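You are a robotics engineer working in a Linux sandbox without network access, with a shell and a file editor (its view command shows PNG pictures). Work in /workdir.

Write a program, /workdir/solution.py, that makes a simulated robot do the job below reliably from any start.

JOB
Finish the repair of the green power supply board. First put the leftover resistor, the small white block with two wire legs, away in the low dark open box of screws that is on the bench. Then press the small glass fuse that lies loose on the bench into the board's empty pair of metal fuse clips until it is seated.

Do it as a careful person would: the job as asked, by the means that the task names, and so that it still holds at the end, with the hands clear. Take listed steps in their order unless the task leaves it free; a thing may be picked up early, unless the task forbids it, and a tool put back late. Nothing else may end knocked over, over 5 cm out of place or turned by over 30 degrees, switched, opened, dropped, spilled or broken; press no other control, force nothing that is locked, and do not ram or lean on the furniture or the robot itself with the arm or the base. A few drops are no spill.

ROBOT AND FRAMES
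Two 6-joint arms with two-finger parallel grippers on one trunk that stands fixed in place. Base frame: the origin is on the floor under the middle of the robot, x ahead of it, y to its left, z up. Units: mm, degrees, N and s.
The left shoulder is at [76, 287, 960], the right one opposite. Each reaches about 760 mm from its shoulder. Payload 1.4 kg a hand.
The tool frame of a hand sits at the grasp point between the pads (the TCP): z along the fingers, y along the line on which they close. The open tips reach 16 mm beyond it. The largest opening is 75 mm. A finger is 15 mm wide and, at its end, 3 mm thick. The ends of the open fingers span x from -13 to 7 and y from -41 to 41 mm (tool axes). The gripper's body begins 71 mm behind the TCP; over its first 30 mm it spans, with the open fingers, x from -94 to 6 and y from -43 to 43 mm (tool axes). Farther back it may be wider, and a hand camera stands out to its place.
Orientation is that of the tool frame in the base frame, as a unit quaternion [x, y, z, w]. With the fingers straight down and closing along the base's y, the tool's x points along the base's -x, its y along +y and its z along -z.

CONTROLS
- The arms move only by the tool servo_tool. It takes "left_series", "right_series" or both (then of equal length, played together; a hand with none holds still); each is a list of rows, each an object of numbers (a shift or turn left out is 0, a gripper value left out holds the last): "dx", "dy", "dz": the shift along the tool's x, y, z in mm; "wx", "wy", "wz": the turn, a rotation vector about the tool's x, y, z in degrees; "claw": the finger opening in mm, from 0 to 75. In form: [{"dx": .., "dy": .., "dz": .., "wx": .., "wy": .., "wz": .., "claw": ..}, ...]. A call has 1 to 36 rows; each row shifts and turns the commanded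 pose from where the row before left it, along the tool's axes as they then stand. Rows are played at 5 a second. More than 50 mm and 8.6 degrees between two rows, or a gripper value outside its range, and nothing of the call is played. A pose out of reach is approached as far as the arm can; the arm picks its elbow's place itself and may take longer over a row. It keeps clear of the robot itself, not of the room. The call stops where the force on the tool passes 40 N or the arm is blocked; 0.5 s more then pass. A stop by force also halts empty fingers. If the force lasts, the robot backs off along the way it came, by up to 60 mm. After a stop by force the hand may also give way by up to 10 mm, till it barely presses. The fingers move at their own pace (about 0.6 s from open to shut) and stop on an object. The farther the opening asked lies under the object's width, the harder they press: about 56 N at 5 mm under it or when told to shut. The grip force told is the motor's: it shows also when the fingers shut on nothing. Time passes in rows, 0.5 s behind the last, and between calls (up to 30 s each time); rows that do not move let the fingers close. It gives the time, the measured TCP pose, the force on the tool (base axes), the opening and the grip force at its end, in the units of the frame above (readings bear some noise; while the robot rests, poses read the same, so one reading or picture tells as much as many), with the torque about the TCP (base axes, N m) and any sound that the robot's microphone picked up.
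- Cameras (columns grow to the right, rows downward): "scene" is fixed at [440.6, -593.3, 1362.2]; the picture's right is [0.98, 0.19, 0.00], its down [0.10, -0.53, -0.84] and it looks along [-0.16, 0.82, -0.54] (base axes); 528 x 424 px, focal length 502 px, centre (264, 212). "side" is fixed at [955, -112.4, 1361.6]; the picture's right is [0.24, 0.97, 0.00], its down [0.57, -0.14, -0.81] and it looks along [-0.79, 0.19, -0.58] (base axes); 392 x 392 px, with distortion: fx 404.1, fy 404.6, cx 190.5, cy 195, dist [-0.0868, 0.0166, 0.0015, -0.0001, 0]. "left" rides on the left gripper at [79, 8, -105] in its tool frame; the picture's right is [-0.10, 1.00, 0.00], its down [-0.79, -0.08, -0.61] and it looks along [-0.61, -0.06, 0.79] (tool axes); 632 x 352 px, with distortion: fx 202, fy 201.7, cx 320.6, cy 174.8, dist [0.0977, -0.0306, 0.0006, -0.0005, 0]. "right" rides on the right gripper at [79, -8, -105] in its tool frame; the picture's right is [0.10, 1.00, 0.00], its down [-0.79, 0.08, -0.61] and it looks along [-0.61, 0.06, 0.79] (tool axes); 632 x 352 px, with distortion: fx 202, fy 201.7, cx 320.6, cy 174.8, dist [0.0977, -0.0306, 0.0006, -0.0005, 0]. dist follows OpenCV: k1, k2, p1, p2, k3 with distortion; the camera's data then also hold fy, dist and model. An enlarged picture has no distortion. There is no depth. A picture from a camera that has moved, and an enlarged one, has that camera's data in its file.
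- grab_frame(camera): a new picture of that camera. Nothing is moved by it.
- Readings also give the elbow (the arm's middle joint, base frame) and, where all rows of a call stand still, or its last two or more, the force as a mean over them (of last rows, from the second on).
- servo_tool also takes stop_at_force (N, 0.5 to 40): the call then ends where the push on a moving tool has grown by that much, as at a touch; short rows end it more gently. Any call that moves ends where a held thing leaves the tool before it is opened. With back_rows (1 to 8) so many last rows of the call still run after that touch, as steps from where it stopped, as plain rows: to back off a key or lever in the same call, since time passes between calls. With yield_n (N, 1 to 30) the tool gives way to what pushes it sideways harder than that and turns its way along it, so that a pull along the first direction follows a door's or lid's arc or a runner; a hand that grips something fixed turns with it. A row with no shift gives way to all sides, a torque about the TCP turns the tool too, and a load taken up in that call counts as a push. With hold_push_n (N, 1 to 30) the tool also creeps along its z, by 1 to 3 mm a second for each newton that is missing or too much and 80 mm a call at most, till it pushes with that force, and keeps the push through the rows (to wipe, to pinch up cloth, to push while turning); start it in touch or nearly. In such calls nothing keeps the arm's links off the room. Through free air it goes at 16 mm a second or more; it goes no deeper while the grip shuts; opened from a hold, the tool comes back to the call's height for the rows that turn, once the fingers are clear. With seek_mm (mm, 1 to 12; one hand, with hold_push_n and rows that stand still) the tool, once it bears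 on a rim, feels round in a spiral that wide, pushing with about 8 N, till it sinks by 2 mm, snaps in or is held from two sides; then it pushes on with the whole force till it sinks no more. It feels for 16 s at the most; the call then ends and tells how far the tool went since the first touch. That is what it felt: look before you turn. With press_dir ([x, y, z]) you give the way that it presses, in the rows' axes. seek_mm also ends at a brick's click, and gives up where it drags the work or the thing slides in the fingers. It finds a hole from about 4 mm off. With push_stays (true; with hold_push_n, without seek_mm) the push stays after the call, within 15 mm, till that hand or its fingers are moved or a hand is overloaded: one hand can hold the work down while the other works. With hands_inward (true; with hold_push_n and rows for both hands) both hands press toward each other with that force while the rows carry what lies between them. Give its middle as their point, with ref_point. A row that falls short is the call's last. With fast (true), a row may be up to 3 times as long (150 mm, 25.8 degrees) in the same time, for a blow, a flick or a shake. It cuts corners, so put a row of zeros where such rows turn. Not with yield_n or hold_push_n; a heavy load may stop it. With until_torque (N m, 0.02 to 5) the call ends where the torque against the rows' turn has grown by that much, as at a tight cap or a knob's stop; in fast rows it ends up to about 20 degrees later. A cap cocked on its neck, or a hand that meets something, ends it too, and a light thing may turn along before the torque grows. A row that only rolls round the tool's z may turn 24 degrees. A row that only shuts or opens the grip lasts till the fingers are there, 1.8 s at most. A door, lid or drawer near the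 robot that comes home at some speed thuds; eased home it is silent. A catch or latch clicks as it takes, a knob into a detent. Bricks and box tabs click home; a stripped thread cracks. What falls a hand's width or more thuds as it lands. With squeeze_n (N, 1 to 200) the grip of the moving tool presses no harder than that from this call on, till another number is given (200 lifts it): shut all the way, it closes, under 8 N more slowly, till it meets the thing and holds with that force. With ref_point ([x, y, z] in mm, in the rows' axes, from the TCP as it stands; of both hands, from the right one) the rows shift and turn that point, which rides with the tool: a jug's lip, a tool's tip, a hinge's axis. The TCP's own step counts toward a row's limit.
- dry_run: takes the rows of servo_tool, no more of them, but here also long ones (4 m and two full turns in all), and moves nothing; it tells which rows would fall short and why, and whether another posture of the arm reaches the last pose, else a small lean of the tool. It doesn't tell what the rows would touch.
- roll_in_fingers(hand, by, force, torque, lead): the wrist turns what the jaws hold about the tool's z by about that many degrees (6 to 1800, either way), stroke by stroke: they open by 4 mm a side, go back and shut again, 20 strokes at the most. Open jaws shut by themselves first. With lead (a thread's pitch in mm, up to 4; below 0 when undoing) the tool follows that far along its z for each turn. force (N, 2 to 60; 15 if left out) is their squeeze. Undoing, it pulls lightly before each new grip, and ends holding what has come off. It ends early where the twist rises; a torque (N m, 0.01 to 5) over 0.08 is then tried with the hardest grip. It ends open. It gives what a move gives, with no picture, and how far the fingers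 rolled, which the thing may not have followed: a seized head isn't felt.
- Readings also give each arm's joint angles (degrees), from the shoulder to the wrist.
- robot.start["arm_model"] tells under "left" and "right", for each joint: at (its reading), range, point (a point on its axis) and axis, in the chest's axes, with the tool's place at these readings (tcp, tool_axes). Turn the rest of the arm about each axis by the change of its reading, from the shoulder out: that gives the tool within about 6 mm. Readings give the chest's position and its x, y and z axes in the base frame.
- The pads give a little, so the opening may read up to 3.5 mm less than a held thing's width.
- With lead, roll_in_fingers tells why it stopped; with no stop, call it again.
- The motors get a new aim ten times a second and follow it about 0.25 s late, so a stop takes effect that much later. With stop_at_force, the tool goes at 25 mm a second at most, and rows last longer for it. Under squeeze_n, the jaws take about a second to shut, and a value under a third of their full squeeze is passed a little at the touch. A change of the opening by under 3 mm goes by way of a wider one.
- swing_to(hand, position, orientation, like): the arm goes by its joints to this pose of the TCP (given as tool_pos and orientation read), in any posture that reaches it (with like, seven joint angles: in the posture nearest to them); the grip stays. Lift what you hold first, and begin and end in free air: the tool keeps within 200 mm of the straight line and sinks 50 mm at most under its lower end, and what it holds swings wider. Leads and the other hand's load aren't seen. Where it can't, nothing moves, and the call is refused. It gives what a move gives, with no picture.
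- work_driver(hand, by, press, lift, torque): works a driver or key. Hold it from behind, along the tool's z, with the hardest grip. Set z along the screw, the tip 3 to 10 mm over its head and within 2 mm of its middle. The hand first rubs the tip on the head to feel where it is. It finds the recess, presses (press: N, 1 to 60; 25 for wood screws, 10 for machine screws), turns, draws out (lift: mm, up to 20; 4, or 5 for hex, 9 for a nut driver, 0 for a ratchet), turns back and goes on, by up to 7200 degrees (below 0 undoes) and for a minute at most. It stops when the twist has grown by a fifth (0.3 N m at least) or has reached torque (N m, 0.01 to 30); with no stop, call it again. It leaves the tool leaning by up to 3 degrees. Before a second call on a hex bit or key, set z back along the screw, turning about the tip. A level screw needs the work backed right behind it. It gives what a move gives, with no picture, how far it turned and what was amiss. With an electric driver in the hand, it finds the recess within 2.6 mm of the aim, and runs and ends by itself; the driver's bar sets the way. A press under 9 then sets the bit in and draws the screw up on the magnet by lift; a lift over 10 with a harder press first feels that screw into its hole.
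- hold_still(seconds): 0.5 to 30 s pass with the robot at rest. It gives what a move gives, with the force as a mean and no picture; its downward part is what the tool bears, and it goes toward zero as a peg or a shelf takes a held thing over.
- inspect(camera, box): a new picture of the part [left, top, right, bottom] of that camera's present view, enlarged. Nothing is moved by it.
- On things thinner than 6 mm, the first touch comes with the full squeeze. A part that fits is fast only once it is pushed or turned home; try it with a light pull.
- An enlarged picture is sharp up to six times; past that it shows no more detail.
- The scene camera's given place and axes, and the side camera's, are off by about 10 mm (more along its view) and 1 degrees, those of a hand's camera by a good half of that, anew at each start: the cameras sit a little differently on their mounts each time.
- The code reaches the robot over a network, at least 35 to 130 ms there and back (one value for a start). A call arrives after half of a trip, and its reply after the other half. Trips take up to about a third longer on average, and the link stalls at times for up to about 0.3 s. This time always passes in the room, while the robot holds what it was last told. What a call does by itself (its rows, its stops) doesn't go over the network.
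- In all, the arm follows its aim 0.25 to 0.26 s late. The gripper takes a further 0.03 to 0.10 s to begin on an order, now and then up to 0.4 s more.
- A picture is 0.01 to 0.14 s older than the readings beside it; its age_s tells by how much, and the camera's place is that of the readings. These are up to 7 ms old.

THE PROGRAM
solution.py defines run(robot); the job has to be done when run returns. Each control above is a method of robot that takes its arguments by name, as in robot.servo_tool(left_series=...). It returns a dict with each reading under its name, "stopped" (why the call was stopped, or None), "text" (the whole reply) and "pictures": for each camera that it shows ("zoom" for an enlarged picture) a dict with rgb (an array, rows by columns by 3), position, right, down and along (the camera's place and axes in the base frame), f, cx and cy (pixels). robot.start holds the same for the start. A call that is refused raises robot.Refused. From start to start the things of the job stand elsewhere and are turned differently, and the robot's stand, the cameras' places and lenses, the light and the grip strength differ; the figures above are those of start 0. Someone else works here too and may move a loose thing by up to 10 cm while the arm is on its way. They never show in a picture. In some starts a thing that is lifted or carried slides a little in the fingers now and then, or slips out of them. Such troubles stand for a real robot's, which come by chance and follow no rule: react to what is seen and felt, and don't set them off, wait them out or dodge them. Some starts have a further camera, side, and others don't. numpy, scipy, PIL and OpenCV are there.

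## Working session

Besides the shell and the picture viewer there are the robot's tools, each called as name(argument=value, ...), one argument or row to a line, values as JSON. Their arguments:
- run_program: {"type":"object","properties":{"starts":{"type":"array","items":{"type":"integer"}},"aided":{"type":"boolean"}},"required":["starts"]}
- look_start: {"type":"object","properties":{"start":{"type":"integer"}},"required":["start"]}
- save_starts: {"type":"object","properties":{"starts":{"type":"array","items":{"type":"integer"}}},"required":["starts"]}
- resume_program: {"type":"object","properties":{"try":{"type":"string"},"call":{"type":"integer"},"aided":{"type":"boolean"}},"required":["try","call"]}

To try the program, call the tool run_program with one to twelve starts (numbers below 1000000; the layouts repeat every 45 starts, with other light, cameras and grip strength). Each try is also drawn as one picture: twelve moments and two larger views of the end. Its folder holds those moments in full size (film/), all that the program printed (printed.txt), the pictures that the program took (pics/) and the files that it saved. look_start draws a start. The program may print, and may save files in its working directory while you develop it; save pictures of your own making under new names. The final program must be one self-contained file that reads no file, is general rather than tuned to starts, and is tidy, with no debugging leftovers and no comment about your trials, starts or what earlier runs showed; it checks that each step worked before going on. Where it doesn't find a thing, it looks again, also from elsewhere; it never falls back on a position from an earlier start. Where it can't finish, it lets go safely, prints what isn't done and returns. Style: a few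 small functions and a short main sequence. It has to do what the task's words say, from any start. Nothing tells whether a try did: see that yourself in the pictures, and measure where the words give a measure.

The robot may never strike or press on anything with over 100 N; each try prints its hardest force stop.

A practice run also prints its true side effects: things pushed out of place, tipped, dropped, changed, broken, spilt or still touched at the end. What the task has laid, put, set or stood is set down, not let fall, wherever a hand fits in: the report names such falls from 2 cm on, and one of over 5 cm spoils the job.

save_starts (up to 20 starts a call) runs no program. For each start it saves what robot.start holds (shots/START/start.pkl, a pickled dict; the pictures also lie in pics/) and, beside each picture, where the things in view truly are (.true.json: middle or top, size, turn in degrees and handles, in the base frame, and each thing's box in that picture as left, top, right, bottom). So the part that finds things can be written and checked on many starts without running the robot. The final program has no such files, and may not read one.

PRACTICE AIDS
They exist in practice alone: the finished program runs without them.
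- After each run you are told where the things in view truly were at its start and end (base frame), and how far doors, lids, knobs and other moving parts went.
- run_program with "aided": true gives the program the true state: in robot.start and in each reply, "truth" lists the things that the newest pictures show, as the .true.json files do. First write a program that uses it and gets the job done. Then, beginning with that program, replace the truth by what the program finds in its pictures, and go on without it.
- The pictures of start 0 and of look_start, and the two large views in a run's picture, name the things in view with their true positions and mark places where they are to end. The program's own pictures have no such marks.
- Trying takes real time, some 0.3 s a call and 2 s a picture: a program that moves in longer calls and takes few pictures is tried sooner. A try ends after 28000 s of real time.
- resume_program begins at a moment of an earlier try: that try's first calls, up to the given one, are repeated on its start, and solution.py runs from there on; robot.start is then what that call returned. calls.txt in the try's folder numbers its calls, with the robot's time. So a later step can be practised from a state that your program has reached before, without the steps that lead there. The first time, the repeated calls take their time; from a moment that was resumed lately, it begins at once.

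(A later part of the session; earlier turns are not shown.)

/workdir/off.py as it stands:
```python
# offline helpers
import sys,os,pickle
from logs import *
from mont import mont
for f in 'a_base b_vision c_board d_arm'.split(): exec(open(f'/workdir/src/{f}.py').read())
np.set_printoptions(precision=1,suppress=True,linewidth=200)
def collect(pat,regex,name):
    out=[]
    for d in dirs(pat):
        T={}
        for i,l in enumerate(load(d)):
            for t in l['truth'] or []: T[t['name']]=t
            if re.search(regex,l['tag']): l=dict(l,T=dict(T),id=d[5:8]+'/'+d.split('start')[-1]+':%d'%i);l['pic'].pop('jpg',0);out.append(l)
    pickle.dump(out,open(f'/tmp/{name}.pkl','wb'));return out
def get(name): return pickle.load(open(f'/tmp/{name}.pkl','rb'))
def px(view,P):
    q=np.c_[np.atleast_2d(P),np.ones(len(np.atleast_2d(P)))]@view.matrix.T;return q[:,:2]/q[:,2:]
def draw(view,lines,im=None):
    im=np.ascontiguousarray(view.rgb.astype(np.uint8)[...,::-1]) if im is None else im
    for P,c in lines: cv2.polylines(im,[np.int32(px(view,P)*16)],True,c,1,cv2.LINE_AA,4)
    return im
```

```bash
cd /workdir; cat src/a_base.py src/b_vision.py src/c_board.py
```

```text
"""Put the leftover resistor into the box of screws, then seat the fuse in the board's clips.

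Lengths are in mm, angles in degrees, poses are 4 x 4 matrices in the base frame. The arms'
readings are only roughly true, so each target is measured again from the hand that works on it.
"""
import re

import cv2
import numpy as np
from numpy.linalg import inv, norm
from scipy.optimize import least_squares
from scipy.spatial import cKDTree
from scipy.spatial.transform import Rotation

BENCH = 780.0                       # height of the bench top
UP = np.array([0.0, 0.0, 1.0])
DOWN = np.diag([-1.0, 1.0, -1.0])   # fingers straight down, camera toward the robot
TIP = np.array([7.0, 0.0, 16.0])    # between the pads' corners next to the camera (tool axes)
RANDOM = np.random.default_rng(0)


class Trouble(Exception):
    """A step did not work out."""


def turn(x=0.0, y=0.0, z=0.0):
    return Rotation.from_rotvec([x, y, z], degrees=True).as_matrix()


def angles(rotation):
    return Rotation.from_matrix(rotation).as_rotvec(degrees=True)


def frame(rotation=np.eye(3), place=(0, 0, 0)):
    pose = np.eye(4)
    pose[:3, :3], pose[:3, 3] = rotation, place
    return pose


def at(pose, points=(0, 0, 0)):
    return np.asarray(points, float) @ pose[:3, :3].T + pose[:3, 3]


def heading(pose):
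    return np.degrees(np.arctan2(pose[1, 0], pose[0, 0]))


def nearest(yaw, to):
    """Of the two headings along an axis, the one nearer to another."""
    return to + (yaw - to + 90) % 180 - 90


def unit(vectors):
    return vectors / norm(vectors, axis=-1, keepdims=True)


# ---------------------------------------------------------------- seeing

class Shape:
    """Point pairs on a thing: (a, b, weight for "a is brighter than b", weight for "a differs from b").

    A shape is placed where one shade of the picture agrees with it best. A cylinder shows its +z side from all round.
    """

    def __init__(self, pairs, shade='red', cylinder=False):
        a, b, brighter, differs = (np.array(column, np.float32) for column in zip(*pairs))
        total = np.abs(brighter).sum() + differs.clip(0).sum()
        self.points, self.brighter, self.differs = np.r_[a, b], brighter / total, differs / total
        self.shade, self.cylinder = shade, cylinder


def calm_ring(length, width, height):
    ring = [(length * np.cos(a), width * np.sin(a), height) for a in np.radians(range(0, 360, 10))]
    return [(a, b, 0, -1.5) for a, b in zip(ring, ring[1:] + ring[:1])]


def fuse_shape():
    pairs = []
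    for d in (.35, .7):
        pairs += [((x * end, (2.6 + d) * side, 0), (x * end, (2.6 - d) * side, 0), .7, .2)
                  for x in (5.6, 6.9, 8.1, 9.4) for end in (-1, 1) for side in (-1, 1)]
        for a in np.radians([-58, -42, -20, 20, 42, 58]):
            y, z = 2.6 * np.sin(a), 2.6 * np.cos(a)
            pairs += [((x + e, y, z), (x - e, y, z), .7, .3) for x, e in ((5, -d), (-5, d), (-10, -d))]
            pairs += [((10 + d, y, -z), (10 - d, y, -z), .7, .2), ((10 + d, y, z), (10 - d, y, z), 0, .4)]
    return pairs


def glass_shape():
    """The fuse over any ground: milky glass between two yellow caps."""
    pairs = []
    for end in (-1, 1):
        for a in np.radians([-45, -28, -12, 12, 28, 45]):
            y, z = 2.6 * np.sin(a), 2.6 * np.cos(a)
            pairs += [((end * (5 - d), y, z), (end * (5 + e), y, z), 1, 0) for d, e in ((.3, .3), (.9, .9), (3, 3.5))]
        pairs += [((x, end * 2, 0), (x, end * 3.3, 0), 1, 0) for x in range(-4, 5, 2)]
    return pairs


def resistor_shape():
    pairs = []
    for side in (-1, 1):
        for x in np.linspace(-9, 9, 10):
            pairs += [((x, 3.6 * side, 4.5), (x, 1.0 * side, 4.5), 1, 0),
                      ((x, 3.9 * side, 4.5), (x, 5.6 * side, 4.5), .3, .5)]
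        pairs += [((10.2 * side, y, 4.5), (11.8 * side, y, 4.5), .3, .5) for y in (-3.8, -2.6, 2.6, 3.8)]
        pairs += [((x * side, 0, 0), (x * side, y, 0), 0, .7) for x in range(16, 27, 2) for y in (-1.5, 1.5)]
    pairs += [((x, 3.8, 4.5), (x, -3.8, 4.5), 0, -2) for x in range(-9, 10, 2)]
    pairs += [((x * end, 2.5, 0), (x * end, -2.5, 0), 0, -2) for x in range(18, 31, 3) for end in (-1, 1)]
    return pairs + calm_ring(33, 16, -4.5)


def box_shape():
    """The thin pale rim round the dark opening, and the dark walls on the bench."""
    rim = [(x, 28 * side, 0, side) for x in np.linspace(-42, 42, 9) for side in (-1, 1)]
    rim += [(51.5 * side, y, side, 0) for y in np.linspace(-22, 22, 13) for side in (-1, 1)]
    steps = (0, 0, -4, 0, 1), (0, 0, 0, -6, 1), (6, -52, -2, -50, .6), (30, -52, -8, 0, .3)
    return [((x + a * u, y + a * v, za), (x + b * u, y + b * v, zb), weight, 0)
            for x, y, u, v in rim for a, za, b, zb, weight in steps]


def finger_shape(opening):
    """The outline of both dark fingertips against the bench, about TIP."""
    outline = [((0, y, z), UP) for y, z in ((.3, -.85), (.7, -.8), (1.9, 0), (2.3, 0))]
    outline += [((x, 0, -.9), (0, -1, 0)) for x in (-.5, -2, -4, -6, -8, -10)]
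    outline += [((0, 2.9 - .172 * z, z), (0, 1, 0)) for z in (-2, -4, -7, -10, -13, -17)]
    return [((point + np.multiply(out, gap) + (0, opening / 2, 0)) * (1, side, 1),
             (point - np.multiply(out, min(gap, 1)) + (0, opening / 2, 0)) * (1, side, 1), 1, 0)
            for point, out in outline for side in (-1, 1) for gap in (.25, 2.5)]


FUSE, BARE_FUSE = Shape(fuse_shape() + calm_ring(15, 7.5, 0), 'blue', True), Shape(fuse_shape(), 'blue', True)
GLASS, RESISTOR, BOX = Shape(glass_shape(), 'cool', True), Shape(resistor_shape()), Shape(box_shape(), 'thick')


class View:
    """An enlarged picture from a hand camera."""

    def __init__(self, picture, camera):
        self.rgb = picture['rgb'].astype(np.float32)
        red, green, blue = (np.log(blur(channel, .8) + 8) for channel in cv2.split(self.rgb))
        black = green < cv2.morphologyEx(green, cv2.MORPH_CLOSE, np.ones((31, 31))) - .85
        thick = np.log(blur(cv2.dilate(self.rgb[..., 0], np.ones((5, 5))), .8) + 8)
        self.shades = dict(red=red, thick=thick, cool=2 * blue - 1.5 * red,
                           blue=np.where(cv2.dilate(np.uint8(black), np.ones((7, 7))), np.nan, blue))
        self.lens = np.array([[picture['f'], 0, picture['cx'] - .5], [0, picture['f'], picture['cy'] - .5], [0, 0, 1]])
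        self.camera, self.eye = camera, at(camera)
        self.matrix = self.lens @ inv(camera)[:3]

    def flat(self, plane, size, scale):
        """The picture laid onto a plane around its origin, and the map from its pixels to ours."""
        grid = [[1 / scale, 0, -size[0] / 2], [0, 1 / scale, -size[1] / 2], [0, 0, 1]]
        warp = (self.matrix @ plane)[:, [0, 1, 3]] @ grid
        return cv2.warpPerspective(self.rgb, warp, (int(size[0] * scale), int(size[1] * scale)),
                                   flags=cv2.INTER_LINEAR | cv2.WARP_INVERSE_MAP), warp

    def onto(self, plane, pose):
        """A seen pose, moved along its line of sight onto a known plane and laid flat; in the plane's axes."""
        eye, seen = at(inv(plane), self.eye), inv(plane) @ pose
        return frame(turn(z=heading(seen)), eye + (at(seen) - eye) * eye[2] / (eye[2] - seen[2, 3]))

    def agreement(self, model, rotations, places):
        if model.cylinder:
            axis, toward = rotations[..., 0], self.eye - places
            axis = axis * np.sign((axis * toward).sum(1, keepdims=True))
            across = unit(np.cross(toward, axis))
            rotations = np.stack([axis, across, np.cross(axis, across)], -1)
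        seen = (self.matrix[:, :3] @ rotations).astype(np.float32) @ model.points.T
        seen += ((places - self.eye) @ self.matrix[:, :3].T)[..., None]
        shade = cv2.remap(self.shades[model.shade], seen[:, 0] / seen[:, 2], seen[:, 1] / seen[:, 2],
                          cv2.INTER_LINEAR, borderValue=np.nan)
        step = np.nan_to_num(np.subtract(*np.hsplit(shade, 2)))
        step /= np.abs(step) + .12
        return step @ model.brighter + step ** 2 @ model.differs

    def fit(self, model, guess, across, depth, turns):
        """The best pose of a shape within these spreads about a guess, and how well it agrees."""
        ray = unit(at(guess) - self.eye)
        side = unit(np.cross(ray, self.camera[:3, 1]))
        spread = np.r_[across, across, depth, turns]

        def poses(trials):
            turned = Rotation.from_euler('xyz', trials[:, 3:] * spread[3:], degrees=True).as_matrix()
            return guess[:3, :3] @ turned, at(guess) + trials[:, :3] * spread[:3] @ [side, np.cross(ray, side), ray]

        trials = RANDOM.uniform(-1, 1, (6000, 6))
        for shrink in np.geomspace(.3, .01, 12):
            marks = self.agreement(model, *poses(trials)) - .01 * (trials[:, 2:5] ** 2).sum(1)
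            best = trials[np.argsort(-marks)[:25]]
            first, second, third = best[RANDOM.integers(25, size=(3, 500))]
            trials = np.r_[best, first + .5 * (second - third) + RANDOM.normal(0, shrink, (500, 6))].clip(-1.2, 1.2)
        rotations, places = poses(best[:1])
        return frame(rotations[0], places[0]), marks.max()


def spots(view, height, measure, count):
    """The places at this height over the work area where a measure of the picture peaks."""
    plane, size = frame(place=(450, 0, height)), (400, 1000)
    image, _ = view.flat(plane, size, 1)
    inside = cv2.erode(np.uint8(image.sum(2) > 0), np.ones((5, 5)))
    white = np.percentile(image[inside > 0], 90, axis=0)
    marks = measure(*(image / white).transpose(2, 0, 1), inside) * inside
    y, x = np.nonzero((marks == cv2.dilate(marks, np.ones((21, 21)))) & (marks > 0))
    return [at(plane, (x[i] - size[0] / 2, y[i] - size[1] / 2, 0)) for i in np.argsort(-marks[y, x])[:count]]


def blur(image, sigma):
    return cv2.GaussianBlur(np.float32(image), (0, 0), sigma)


def lone_speck(red, green, blue, inside):
    """Fine detail on the pale bench, away from anything big that is dark or coloured."""
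    dark = green < np.maximum(.38, .55 * cv2.morphologyEx(green, cv2.MORPH_CLOSE, np.ones((9, 9))))
    _, labels, sizes, _ = cv2.connectedComponentsWithStats(np.uint8(dark | (red > 1.3 * green) | (green > 1.15 * red)))
    clutter = np.uint8((sizes[:, 2:4].max(1) > 36)[labels] & (labels > 0))
    free = 1 - cv2.dilate(cv2.morphologyEx(clutter, cv2.MORPH_CLOSE, np.ones((11, 11))), np.ones((5, 5)))
    shade = np.log(blue + .04)
    busy = np.abs(blur(shade, .7) - blur(shade, 2)) * free
    return free * (blur(busy, 5) - 1.5 * blur(busy, 14)) * blur(free, 20) ** 4


def dark_patch(red, green, blue, inside):
    """A grey-black area about as big as the box, with no green near it."""
    dark = (green < .55) & (red < 1.25 * green) & (green < 1.12 * red) & (inside > 0)
    return blur(dark, 22) - .7 * blur(dark, 60) - 3 * blur(green > 1.2 * red + .01, 30) - .1


# The pale solder dots of the circuit board. Origin: between the clips on the board's face; x along the fuse.
DOTS = np.array([
    (-69.01, 37.78), (-67.37, 8.94), (-65.59, 41.50), (-64.01, 7.64), (-61.47, 6.22), (-58.21, 41.44),
    (-53.56, 41.05), (-51.36, 3.81), (-45.99, 34.40), (-45.70, 32.06), (-44.92, -5.70), (-44.60, 67.30),
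    (-43.28, 99.27), (-42.27, 81.76), (-38.54, 18.47), (-38.24, 99.28), (-37.96, 83.41), (-37.93, 30.43),
    (-24.98, 103.16), (-23.62, 107.62), (-18.95, -5.12), (-18.50, 18.49), (-11.18, 88.06), (-8.39, 13.06),
    (-4.01, 98.60), (-3.14, -3.57), (6.34, 19.24), (13.49, 85.17), (14.38, 79.29), (23.40, 28.85),
    (25.37, 42.99), (25.84, 6.38), (27.44, 11.98), (27.89, 37.60), (28.56, 92.16), (28.74, 68.09),
    (29.80, 107.14), (30.49, -2.76), (31.22, 97.99), (32.56, 65.22), (33.10, 72.69), (33.37, 14.04),
    (40.08, 23.12)])
BOARD_MIDDLE = frame(place=(-14, 52, 0))
BOARD_HEIGHT = BENCH + 35


def mapped(warp, points):
    return cv2.perspectiveTransform(np.array(points, float).reshape(1, -1, 2), warp)[0]


def round_dots(view, plane, size):
    """The pixels of small pale discs on a plane."""
    image, warp = view.flat(plane, size, 5)
    shade = blur(np.log(image[..., 0] + 8), .8)
    disc = np.float32(5.25 - np.hypot(*np.mgrid[-8:9, -8:9])).clip(0, 1)
    like = np.pad(cv2.matchTemplate(shade, disc, cv2.TM_CCOEFF_NORMED), 8)
    y, x = np.nonzero((like == cv2.dilate(like, np.ones((7, 7)))) & (like > .7) & (blur(shade, 2) - blur(shade, 6) > .06))
    peaks = [p + (before - after) / (2 * (before + after) - 4 * like[y, x] - 1e-9) for p, before, after in (
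        (x, like[y, x - 1], like[y, x + 1]), (y, like[y - 1, x], like[y + 1, x]))]
    return mapped(warp, np.transpose(peaks)[np.argsort(-like[y, x])[:90]]) if len(x) else np.zeros((0, 2))


def match_dots(seen, most_turn, most_shift):
    """Which of DOTS are which of the seen points, by the similarity that explains most of them."""
    known, found = DOTS @ [1, 1j], seen @ [1, 1j]
    i, j = np.nonzero(np.triu(abs(abs(known[:, None] - known) - 27) < 17))
    k, m = np.nonzero(abs(abs(found[:, None] - found) - 29) < 20)
    factors = (found[m] - found[k]) / (known[j] - known[i])[:, None]
    u, v = np.nonzero((abs(abs(factors) - 1) < .08) & (abs(np.angle(factors, deg=True)) <= most_turn))
    shifts = found[k[v]] - factors[u, v] * known[i[u]]
    placed = (factors[u, v, None] * known + shifts[:, None])[abs(shifts) < most_shift]
    if not len(placed):
        return [], []
    gaps, partners = cKDTree(seen).query(np.dstack([placed.real, placed.imag]), distance_upper_bound=1.5)
    best = (1 - (gaps / 1.5) ** 2).clip(0).sum(1).argmax()
    return np.nonzero(gaps[best] < 1.5)[0], partners[best][gaps[best] < 1.5]


def fit_board(view, guess, most_turn=10, most_shift=25):
    """The pose of the clips from the board's dots, and how many dots agree with it."""
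    board, size = guess, (175, 155) if most_turn < 90 else (240, 240)
    for _ in range(2):
        pixels = round_dots(view, board @ BOARD_MIDDLE, size)
        if len(pixels) < 6:
            return guess, 0
        i, j = match_dots(mapped(inv((view.matrix @ board)[:, [0, 1, 3]]), pixels), most_turn, most_shift)
        for gate in (1.5, 1, .6, .35):
            if len(i) < 6:
                return guess, 0
            _, spin, shift = cv2.solvePnP(np.c_[DOTS[i], np.zeros(len(i))], pixels[j], view.lens, None,
                                          flags=cv2.SOLVEPNP_SQPNP)
            spin, shift = cv2.solvePnPRefineLM(np.c_[DOTS[i], np.zeros(len(i))], pixels[j], view.lens, None, spin, shift)
            board = view.camera @ frame(cv2.Rodrigues(spin)[0], shift.ravel())
            seen = mapped(inv((view.matrix @ board)[:, [0, 1, 3]]), pixels)
            i, j = np.nonzero(norm(DOTS[:, None] - seen, axis=2) < gate)
        if board[2, 2] < .97:
            return guess, 0
        most_turn, most_shift, size = 3, 3, (175, 155)
    return board, len(i)


def green_patch(red, green, blue, inside):
    return blur(green > 1.2 * red + .01, 30) - .05
```

```bash
cd /workdir; cat src/d_arm.py src/e_things.py
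```

```text
# ---------------------------------------------------------------- moving

def told_camera(picture):
    axes = Rotation.from_matrix(np.transpose([picture[key] for key in ('right', 'down', 'along')]))
    return frame(axes.as_matrix(), picture['position'])


def tilts(pose, yaw):
    """Roll, pitch and twist of a hand against one that points straight down at this heading."""
    return Rotation.from_matrix(turn(z=-yaw) @ pose[:3, :3] @ DOWN).as_euler('XYZ', degrees=True)


class Arm:
    JOINTS = [0, 1, 3, 4, 5, 6]

    def __init__(self, robot, side):
        self.robot, self.side, self.out = robot, side, 1 if side == 'left' else -1
        self.held, self.snapped = None, False
        self.model = {key: np.array(value, float) for key, value in robot.start['arm_model'][side].items()}
        self.chest = np.array(robot.start['chest position'])
        self.picture = robot.start['pictures'][side]
        self.read(robot.start)
        self.told_mount = self.mount = inv(self.pose) @ told_camera(self.picture)

    def read(self, reply):
        self.pose = frame(Rotation.from_quat(reply[self.side + '_orientation']).as_matrix(),
                          reply[self.side + '_tool_pos'])
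        self.joints = np.array(reply[self.side + '_joint angles'])[self.JOINTS]
        self.opening = reply[self.side + '_opening']
        for sound in re.findall(r'\b(snap|pop)\b', reply['text']):
            self.snapped = sound == 'snap'
        return reply

    @property
    def tip(self):
        return at(self.pose, TIP)

    def look(self, point, zoom):
        """An enlarged picture about a point."""
        picture = self.picture
        lens = np.array([[picture['f'], 0, picture['cx']], [0, picture['f'], picture['cy']], [0, 0, 1]])
        ray = at(inv(self.pose @ self.mount), point)
        ray[2] = max(ray[2], .6 * norm(ray[:2]))
        middle = cv2.projectPoints(ray[None], np.zeros(3), np.zeros(3), lens, np.array(picture['dist']))[0].ravel()
        size = np.array(picture['rgb'].shape[1::-1])
        half = size / zoom / 2
        middle = middle.clip(half, size - half)
        reply = self.robot.inspect(camera=self.side, box=np.r_[middle - half, middle + half].tolist())
        self.pose = told_camera(reply['pictures']['zoom']) @ inv(self.told_mount)
        return View(reply['pictures']['zoom'], self.pose @ self.mount)

    def forward(self, joints):
        """The tool's pose at these joint angles."""
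        model = self.model
        rotation, place = model['tool_axes'].T, model['tcp']
        for i, angle in reversed(list(zip(self.JOINTS, joints))):
            swing = cv2.Rodrigues(unit(model['axis'][i]) * np.radians(angle - model['at'][i]))[0]
            rotation, place = swing @ rotation, swing @ (place - model['point'][i]) + model['point'][i]
        return frame(rotation, place + self.chest)

    def solve(self, place, yaw, lean, point=TIP, lean_weight=.02, roll_weight=.03):
        """Joints that put a point of the hand at a place, as near as they can to a heading and lean."""
        def misfit(joints):
            pose = self.forward(joints)
            roll, pitch, twist = tilts(pose, yaw)
            return np.r_[at(pose, point) - place, roll_weight * roll, lean_weight * (pitch + lean), twist]

        low, high = self.model['range'][self.JOINTS].T
        swivel = np.degrees(np.arctan2(*(place - self.model['point'][0])[1::-1]))
        wrist, sense = np.clip((swivel - yaw + 180) % 360 - 180, -100, 100), self.model['axis'][0, 2]
        result = least_squares(misfit, [sense * swivel, 50, 50, 65, 90, sense * wrist], bounds=(low + 5, high - 5),
                               max_nfev=40)
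        return result.x, norm(result.fun)

    def play(self, poses, claw=None, **options):
        rows = []
        for before, after in zip([self.pose] + poses, poses):
            step = inv(before) @ after
            rows.append(dict(zip(('dx', 'dy', 'dz', 'wx', 'wy', 'wz'), map(float, np.r_[at(step), angles(step[:3, :3])]))))
            if claw is not None:
                rows[-1]['claw'] = claw
        for first in range(0, len(rows), 36):
            reply = self.read(self.robot.servo_tool(**{self.side + '_series': rows[first:first + 36]}, **options))
            if self.held is not None and self.opening < 2.5:
                self.held = None
                raise Trouble('the part slipped out of the fingers')
            if reply['stopped']:
                raise Trouble(reply['stopped'])

    def move(self, goal, pace=25, **options):
        """Go straight to a pose, pace mm a row."""
        shift, spin = at(goal) - at(self.pose), angles(goal[:3, :3] @ self.pose[:3, :3].T)
        count = int(max(norm(shift) / pace, norm(spin) / 6)) + 1
        return self.play([frame(turn(*spin * part) @ self.pose[:3, :3], at(self.pose) + shift * part)
                          for part in np.linspace(0, 1, count + 1)[1:]], **options)

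    def shift(self, offset, **options):
        return self.move(frame(place=offset) @ self.pose, **options)

    def travel(self, joints, **options):
        """Go to a posture joint by joint, never lower than its lower end."""
        goal = self.forward(joints)
        for count in range(1, 80):
            poses = [self.forward(step) for step in np.linspace(self.joints, joints, count + 1)[1:]]
            for pose in poses:
                pose[2, 3] = max(pose[2, 3], min(goal[2, 3], self.pose[2, 3]))
            steps = [inv(before) @ after for before, after in zip([self.pose] + poses, poses)]
            if all(norm(at(step)) < 35 and norm(angles(step[:3, :3])) < 8 for step in steps):
                break
        return self.play(poses, **options)

    def go(self, place, yaw, lean, point=TIP, **options):
        self.travel(self.solve(np.array(place, float), yaw, lean, point)[0], **options)

    def easiest(self, place, yaws, lean):
        """The heading that the arm can best take there, and the lean that it then has."""
        postures = [(*self.solve(place, yaw, lean), yaw) for yaw in yaws]
        joints, _, yaw = min(postures, key=lambda posture: posture[1] + abs(posture[0][5]) / 300)
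        return yaw, -tilts(self.forward(joints), yaw)[1]

    def grip(self, claw, **options):
        self.play([self.pose] * 4, claw=claw, **options)

    def press(self, force, seconds):
        self.play([self.pose] * int(5 * seconds), hold_push_n=force, press_dir=(-self.pose[2, :3]).tolist())

    def lift(self, height):
        for _ in range(8):
            if self.tip[2] < height - 4:
                self.shift(UP * max(height - self.tip[2], 8))

    def rise(self):
        """Straight up out of whatever is round the fingers, then over everything, leaning if need be."""
        self.lift(BENCH + 75)
        if self.tip[2] < BENCH + 105:
            yaw = heading(self.pose @ frame(DOWN))
            self.go(np.r_[self.tip[:2], BENCH + 120], yaw, -tilts(self.pose, yaw)[1])

    def lower(self, error, gap):
        """Step down to a gap over a target, steering by error(). The joints' play allows no step back up."""
        aim = self.tip[2]
        while self.tip[2] < aim + 25:
            miss = error()
            if -miss[2] < gap:
                return
            step = np.clip((-miss[2] - gap) / 4, 3, 12)
            self.shift(np.r_[.6 * miss[:2], -step])
            aim -= step
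        raise Trouble('something is in the way of the hand')


# ---------------------------------------------------------------- the things

class Thing:
    """Something on the bench, with the pose at which the hand's camera saw it last."""
    VIEWPOINTS = [(0, 0), (70, 70), (70, -70), (0, 140), (0, -140), (-70, 0)]

    def __init__(self, arm, name, area):
        self.arm, self.name, self.pose = arm, name, None
        self.viewpoints = list(np.add(area, self.VIEWPOINTS))

    def search(self):
        """Look from one place after another; the next search begins at the next one."""
        for _ in self.viewpoints:
            x, y = self.viewpoints[0]
            self.viewpoints = self.viewpoints[1:] + self.viewpoints[:1]
            self.arm.go((x, y, 970), 0, 0)
            self.pose = self.find(self.arm.look((x + 30, y, BENCH), 2))
            if self.pose is not None:
                return
        raise Trouble(f'the {self.name} is not to be seen')

    def keep(self, pose, sure):
        if not sure:
            raise Trouble(f'the {self.name} is not where it was')
        self.pose = pose


class Box(Thing):
    def find(self, wide):
        fits = []
        for spot in spots(wide, BENCH + 30, dark_patch, 2):
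            view = self.arm.look(spot, 2.5)
            fits += [view.fit(BOX, frame(turn(z=yaw), spot + 22 * UP), 25, 20, (5, 5, 25)) for yaw in range(0, 180, 30)]
        return best_of(fits, .56)

    def track(self, reach=8):
        pose, mark = self.arm.look(at(self.pose), 1.5).fit(BOX, frame(turn(z=heading(self.pose)), at(self.pose)),
                                                         reach, 15, (5, 5, 8))
        self.keep(pose, mark > .4)


class Board(Thing):
    def find(self, wide):
        for spot in spots(wide, BOARD_HEIGHT, green_patch, 2):
            pose, count = fit_board(self.arm.look(spot, 3.5), frame(place=spot) @ inv(BOARD_MIDDLE), 180, 150)
            if count >= 12:
                return pose

    def track(self, reach=25):
        pose, count = fit_board(self.arm.look(at(self.pose, (0, 22, 0)), 2.2), self.pose, 10, reach)
        self.keep(pose, count >= 7)


class Part(Thing):
    """The resistor or the fuse."""

    def __init__(self, arm, name, area, far, near, radius):
        super().__init__(arm, name, area)
        self.far, self.near, self.radius, self.floor = far, near, radius, BENCH

    def find(self, wide):
        fits = []
        for spot in spots(wide, BENCH + self.radius, lone_speck, 6):
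            fits.append(self.arm.look(spot, 6).fit(self.far, frame(place=spot), 9, 25, (0, 5, 90)))
            if fits[-1][1] > .42:
                break
        return best_of(fits, .3)

    def track(self, reach=5):
        """Close to the fingers and in their shadow, a weak match leaves the pose as it is."""
        close = self.arm.tip[2] < self.floor + 25
        view = self.arm.look(at(self.pose), 4 if reach > 10 or self.radius > 4 else 6)
        pose, mark = view.fit(self.near if close else self.far, self.pose, reach, 15, (0, 6, 3 if close else 10))
        if mark > .3 or not close:
            level = frame(place=(self.floor + self.radius) * UP)
            self.keep(level @ view.onto(level, pose), mark > .28)


def best_of(fits, least):
    pose, mark = max(fits, key=lambda found: found[1], default=(None, 0))
    return pose if mark > least else None
```

```bash
cd /workdir; cat src/f_job.py src/hooks.py src/resume.py
```

```text
# ---------------------------------------------------------------- the job

def calibrate(arm):
    """Find where the camera sits on the hand, from the fingertips seen against bare bench."""
    for y in (430, 330, 500):
        arm.go((410, arm.out * y, 885), 0, 0, claw=55)
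        view, model = arm.look(arm.tip, 5), Shape(finger_shape(arm.opening))
        tips, _ = view.fit(model, arm.pose @ frame(place=TIP), 16, 22, (0, 0, 2))
        tips, mark = view.fit(model, tips, 1, 2, (0, 0, 1))
        if mark > .78:
            arm.mount = frame(place=TIP) @ inv(tips) @ view.camera
            return
    raise Trouble('the fingertips are not to be seen')


def pick_up(arm, part, lean):
    def error(reach=5):
        part.track(reach)
        return at(part.pose) + turn(z=yaw) @ (-part.radius, 0, -part.radius) - arm.tip

    yaw, _ = arm.easiest(at(part.pose), heading(part.pose) + np.array([0, 180]), lean)
    for height in (110, 55):
        arm.go(at(part.pose) + height * UP, yaw, lean, claw=2 * part.radius + 12)
        part.track(25)
        yaw = nearest(heading(part.pose), yaw)
    for gap in (9, 4, 4):
        arm.lower(error, gap)
        arm.press(3, 2)
        part.floor = arm.tip[2]
        along, across, _ = error(8) @ turn(z=yaw)
        if abs(along) < 2 * part.radius - 3 and abs(across) < 4:
            break
        arm.lift(part.floor + 20)
    else:
        raise Trouble(f'the fingers do not get round the {part.name}')
    held = inv(arm.pose) @ part.pose
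    axis = held[:3, 0] * np.sign(held[0, 0])
    for squeeze in (4, 20):
        arm.grip(0, squeeze_n=squeeze)
    if abs(arm.opening - 2 * part.radius + 1) > 2:
        arm.grip(2 * part.radius + 12)
        raise Trouble(f'the fingers did not get the {part.name}')
    arm.held = frame(turn(y=-np.degrees(np.arctan2(axis[2], axis[0]))) @ DOWN, at(held) * (1, 0, 1))
    arm.lift(part.floor + 25)


def lay_in_box(arm, box):
    def error():
        box.track()
        return at(box.pose) - at(arm.pose, point)

    point = at(arm.held)
    yaw, _ = arm.easiest(at(box.pose), heading(box.pose) + np.array([0, 180]), 15)
    arm.rise()
    for height in (85, 40):
        arm.go(at(box.pose) + height * UP, yaw, 15, point)
        box.track(25)
        yaw = nearest(heading(box.pose), yaw)
    arm.lower(error, 0)
    arm.press(3, 4.4)
    if arm.tip[2] > box.pose[2, 3] - 12:
        raise Trouble('the resistor does not go down into the box')
    arm.held = None
    arm.grip(18)
    arm.lift(box.pose[2, 3] + 30)
    box.track(15)


def put_away_resistor(arm, box, resistor):
    box.search()
    if arm.held is None:
        resistor.search()
        pick_up(arm, resistor, 15)
    lay_in_box(arm, box)


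def measure_held(arm):
    view, guess = arm.look(at(arm.pose @ arm.held), 6), arm.pose @ arm.held
    seen, mark = view.fit(GLASS, guess, 4, 0, (0, 6, 2))
    if mark > .45:
        arm.held = arm.held @ frame(place=at(view.onto(guess, seen)) * (1, 0, 0))


def lay_in_clips(arm, board, yaw, lean):
    def error():
        board.track()
        return to_clips(arm, board, at(arm.held))

    arm.rise()
    for height in (85, 50):
        arm.go(at(board.pose, (0, 0, height)), yaw, lean, at(arm.held))
        board.track(40)
        yaw = nearest(heading(board.pose), yaw)
    arm.lower(error, 28)
    measure_held(arm)
    arm.lower(error, 8)
    arm.held = None
    arm.grip(13)
    arm.lift(arm.tip[2] + 25)


def to_clips(arm, board, point):
    return -turn(z=heading(board.pose)) @ at(inv(board.pose) @ arm.pose, point)


def press_home(arm, board):
    def error():
        board.track()
        return to_clips(arm, board, TIP)

    arm.look(at(board.pose), 6)
    arm.grip(0)
    arm.lower(error, 9.5)
    for force in (3, 8):
        arm.press(force, 2)
        if arm.snapped:
            break
    arm.lift(arm.tip[2] + 40)
    board.track()
    arm.look(at(board.pose), 6)
    if not arm.snapped:
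        raise Trouble('the fuse did not snap in')


def seat_fuse(arm, board, fuse):
    board.search()
    yaw, lean = arm.easiest(at(board.pose, (0, 0, 30)), heading(board.pose) + np.array([0, 180]), 20)
    if arm.held is None:
        fuse.search()
        pick_up(arm, fuse, min(lean, 24))
        measure_held(arm)
    lay_in_clips(arm, board, yaw, lean)
    press_home(arm, board)


def park(arm):
    arm.rise()
    arm.go((250, 400 * arm.out, 1000), 0, 0)


def persist(step, arm, *things):
    """Try a step till it has worked, going up and clear after each failure."""
    for tries_left in reversed(range(5)):
        try:
            return step(arm, *things)
        except Trouble as trouble:
            print(f'{step.__name__}: {trouble}')
            if not tries_left:
                raise
            arm.rise()


def run(robot):
    left, right = Arm(robot, 'left'), Arm(robot, 'right')
    try:
        for arm in (left, right):
            if arm.pose[2, 3] < 950:
                arm.shift((-60, 0, 70))
        park(right)
        calibrate(left)
        persist(put_away_resistor, left, Box(left, 'box', (400, 220)), Part(left, 'resistor', (330, 140), RESISTOR, RESISTOR, 4.5))
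        park(left)
        calibrate(right)
        persist(seat_fuse, right, Board(right, 'board', (380, -60)), Part(right, 'fuse', (370, -170), FUSE, BARE_FUSE, 2.6))
        park(right)
        print('Done.')
    except Trouble as trouble:
        print('Not done:', trouble)


import pickle, sys, time, traceback
np.set_printoptions(precision=1, suppress=True, linewidth=200)
LOG=[];TRUTH={};ARM=[None]
_out=open('trace.txt','w')
def say(*a):
    print(*a,file=_out,flush=True)
def where(k=2):
    f=sys._getframe(k);n=[]
    while f and f.f_code.co_name not in('run','persist','_run'):
        if f.f_code.co_name not in ('error','<listcomp>','play','look','move'): n.append(f.f_code.co_name)
        f=f.f_back
    return '.'.join(n[::-1][-3:])
_read=Arm.read
def read(self,reply):
    self.reply=reply;self.F=np.array(reply[self.side+'_ft_force'])
    for t in reply.get('truth') or []: TRUTH[t['name']]=t
    return _read(self,reply)
Arm.read=read
class Spy:
    def __init__(s,r): s.r=r
    def __getattr__(s,n): return getattr(s.r,n)
    def inspect(s,**k): s.last=s.r.inspect(**k);return s.last
_look=Arm.look
def look(self,point,zoom):
    if not isinstance(self.robot,Spy): self.robot=Spy(self.robot)
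    v=_look(self,point,zoom);r=self.robot.last;ARM[0]=self
    for t in r.get('truth') or []: TRUTH[t['name']]=t
    if 'heard' in r['text']: say('INSPECT HEARD',r['text'][-200:])
    pic=dict(r['pictures']['zoom']);pic['jpg']=cv2.imencode('.png',pic.pop('rgb'))[1]
    LOG.append(dict(tag=where()+'_'+self.side[0],cam=self.side,pic=pic,pose=self.pose,camera=v.camera,w=self.opening,truth=[t for t in r.get('truth') or [] if any(k in t['name'] for k in('fuse','resistor','screws','supply'))],zoom=zoom,point=point,clock=self.reply['clock'],held=self.held,fits=[]))
    say('  look',len(LOG)-1,LOG[-1]['tag'],np.array(point),zoom,[(t['name'][-5:],t['centre'],t['yaw'],t['tilt']) for t in LOG[-1]['truth']])
    return v
Arm.look=look
_play=Arm.play
def play(self,poses,claw=None,**o):
    p0=at(self.pose)
    try: _play(self,poses,claw,**o)
    finally:
        r=self.reply;o.pop('press_dir',0)
        extra=[l for l in r['text'].split('\n') if not l.startswith(('left_','right_','chest','clock','truth')) and 'joints allow' not in l and l.strip()]
        say('t%.1f'%r['clock'],self.side[0],where(),'d',at(poses[-1])-p0,'got',at(self.pose)-p0,'tip',self.tip,'F',self.F,'w',self.opening,o or '',('STOP '+r['stopped']) if r['stopped'] else '',' '.join(extra)[:300])
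Arm.play=play
_fit=View.fit
def fit(self,model,guess,*a):
    p,m=_fit(self,model,guess,*a);name=[k for k,v in globals().items() if v is model] or ['FINGER']
    LOG[-1]['fits'].append((name[0],guess,a,p,m))
    say('   #%d'%(len(LOG)-1),name[0],'%.2f'%m,at(p),'yaw %.1f'%heading(p),'moved',at(p)-at(guess),'tool',at(inv(ARM[0].pose)@p))
    return p,m
View.fit=fit
_fb=fit_board
def fit_board(view,guess,*a):
    p,n=_fb(view,guess,*a);A=ARM[0];rel=inv(p)@A.pose
    LOG[-1]['fits'].append(('BOARD',guess,a,p,n))
    say('   #%d'%(len(LOG)-1),'BOARD',n,at(p),'yaw %.1f'%heading(p),'tip',at(rel,TIP),'tilts',tilts(rel,nearest(0,heading(rel@frame(DOWN)))  if abs(heading(rel@frame(DOWN)))<90 else 180),*(('fuse',at(rel@A.held),(rel@A.held)[1:3,0]*57.3) if A.held is not None else ()))
    return p,n
_print=print
def print(*a,**k):
    _print(*a,**k)
    if 'file' not in k: _print('!!',*a,file=_out,flush=True)
_run=run
def run(robot):
    try: _run(robot)
    except Exception: print(traceback.format_exc()[-600:])
    finally: pickle.dump(LOG,open('log.pkl','wb'))

def resumed(robot, side, rundir, index):
    """dev: an Arm and the board pose as they were at a look of an earlier try"""
    n=int(rundir.split('start')[-1]);st=pickle.load(open(f'/workdir/shots/{n}/start.pkl','rb'))
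    class R:
        start=st
        def __getattr__(s,k): return getattr(robot,k)
    A=Arm(R(),side);L=pickle.load(open(f'/workdir/runs/{rundir}/log.pkl','rb'));l=L[index]
    A.mount=inv(l['pose'])@l['camera'];A.held=l['held'];A.read(robot.servo_tool(**{side+'_series':[{}]}))
    B=Board(A,'board',(410,-80));B.pose=[f[3] for k in L[:index+1] for f in k['fits'] if f[0]=='BOARD' and f[4]>9][-1]
    return A,B
def tf():
    t=TRUTH.get('glass fuse');return t and (t['centre'],t['yaw'],t['tilt'])
def where_fuse(A,B,reach=8):
    B.track();v=A.look(at(B.pose),6);b=B.pose
    p,m=v.fit(GLASS,b@frame(place=(0,0,4.6)),reach,0,(0,8,8));e=at(inv(b),v.eye);q=at(inv(b)@p);q=e+(q-e)*(4.6-e[2])/(q[2]-e[2])
    say('FUSE at',q,'%.2f'%m,tf(),'snapped',A.snapped);return q
```

```bash
cd /workdir; cat sh.py cmp.py fz.py tr.sh ed.py; ls runs | tail -20; python sh.py 027/6:12 027/25:9 027/34:24,26,75,124 3 0.6
```

```text
# sh.py run:idx run:idx ... [cols] [scale]: pictures with fitted axes
exec(open('off.py').read())
A=sys.argv[1:];sc=float(A.pop());cols=int(A.pop());ims=[];C={}
for a in A:
    r,I=a.split(':');d='runs/%s_start%s'%tuple(r.split('/'));L=C.setdefault(d,None) or load(d);C[d]=L
    for i in map(int,I.split(',')):
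        l=L[i];v=View(l['pic'],l['camera']);ln=[]
        for f in l['fits'][-1:]:
            h={'BOX':(51.5,28),'RESISTOR':(27,4.5),'BOARD':(9.5,3)}.get(f[0],(10,2.6))
            ln.append((at(f[3],[(a*h[0],b*h[1],0) for a,b in((1,1),(1,-1),(-1,-1),(-1,1))]),(0,0,255)))
        im=draw(v,ln);cv2.putText(im,'%s:%d %s'%(r,i,' '.join('%.2f'%f[4] for f in l['fits'][-1:])),(5,25),0,.8,(0,255,255),2);ims.append(cv2.resize(im,None,fx=sc,fy=sc,interpolation=cv2.INTER_AREA))
while len(ims)%cols: ims.append(ims[0]*0)
cv2.imwrite('v/a.png',np.vstack([np.hstack(ims[k:k+cols]) for k in range(0,len(ims),cols)]))
import sys,re
# compact trace: join each move with the following BOARD line
o=[]
for l in open(sys.argv[1]+'/trace.txt'):
    l=re.sub(r'\s+',' ',l).replace('[ ','[').strip()
    if l.startswith('look'): continue
    m=re.match(r'(t[\d.]+) (\w) (\S*) ?d (\[.*?\]) got (\[.*?\]) tip \[.*? (\S+) ?\] F (\[.*?\]) w (\S+)(.*)',l)
    if m: o.append('%s %s d%s g%s z%s F%s w%s%s'%(m[1],m[3].split('.')[-2 if m[3].endswith('shift') and '.' in m[3] else -1],m[4],m[5],m[6],m[7],m[8],m[9].replace("'hold_push_n'",'push')));continue
    m=re.match(r'(#\d+) BOARD (\d+) .*?tip (.*)',l)
    if m: l=' %s B%s tip%s'%(m[1],m[2],m[3].replace('tilts ',''))
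    if l.startswith((' #','#')) and o and len(o[-1])<130: o[-1]+=' |'+l
    else: o.append(l)
print('\n'.join(o))
import pickle,sys,glob
from logs import dirs
for d in dirs(sys.argv[1]):
    try: L=pickle.load(open(d+'/log.pkl','rb'))
    except Exception as e: continue
    last=None;o='== '+d[5:]
    for i,l in enumerate(L):
        t=[t for t in l['truth'] if 'fuse' in t['name']]
        if t and l['cam']=='right':
            t=t[0];k=t['tilt']
            if last is None or abs(k-last)>3: o+=' | #%d %s z%d t%d'%(i,l['tag'].split('.')[-2 if '.' in l['tag'] and 'track' in l['tag'] else -1][:10],t['centre'][2],t['tilt']);last=k
    print(o)
#!/bin/bash
grep -v '^  look' $1/trace.txt | sed "s/'hold_push_n'/push/; s/  */ /g; s/\[ /[/g" | cut -c1-${2:-200}
def sub(f,*pairs):
    f='/workdir/src/'+f;s=open(f).read()
    for a,b in zip(pairs[::2],pairs[1::2]):
        assert s.count(a)==1,(f,a,s.count(a)); s=s.replace(a,b)
    open(f,'w').write(s)
021_start5
021_start6
021_start7
021_start8
021_start9
022_start2
023_start2
024_start2
025_start2
026_start2
027_start1
027_start10
027_start11
027_start12
027_start25
027_start34
027_start6
027_start7
028_start10
029_start10
```

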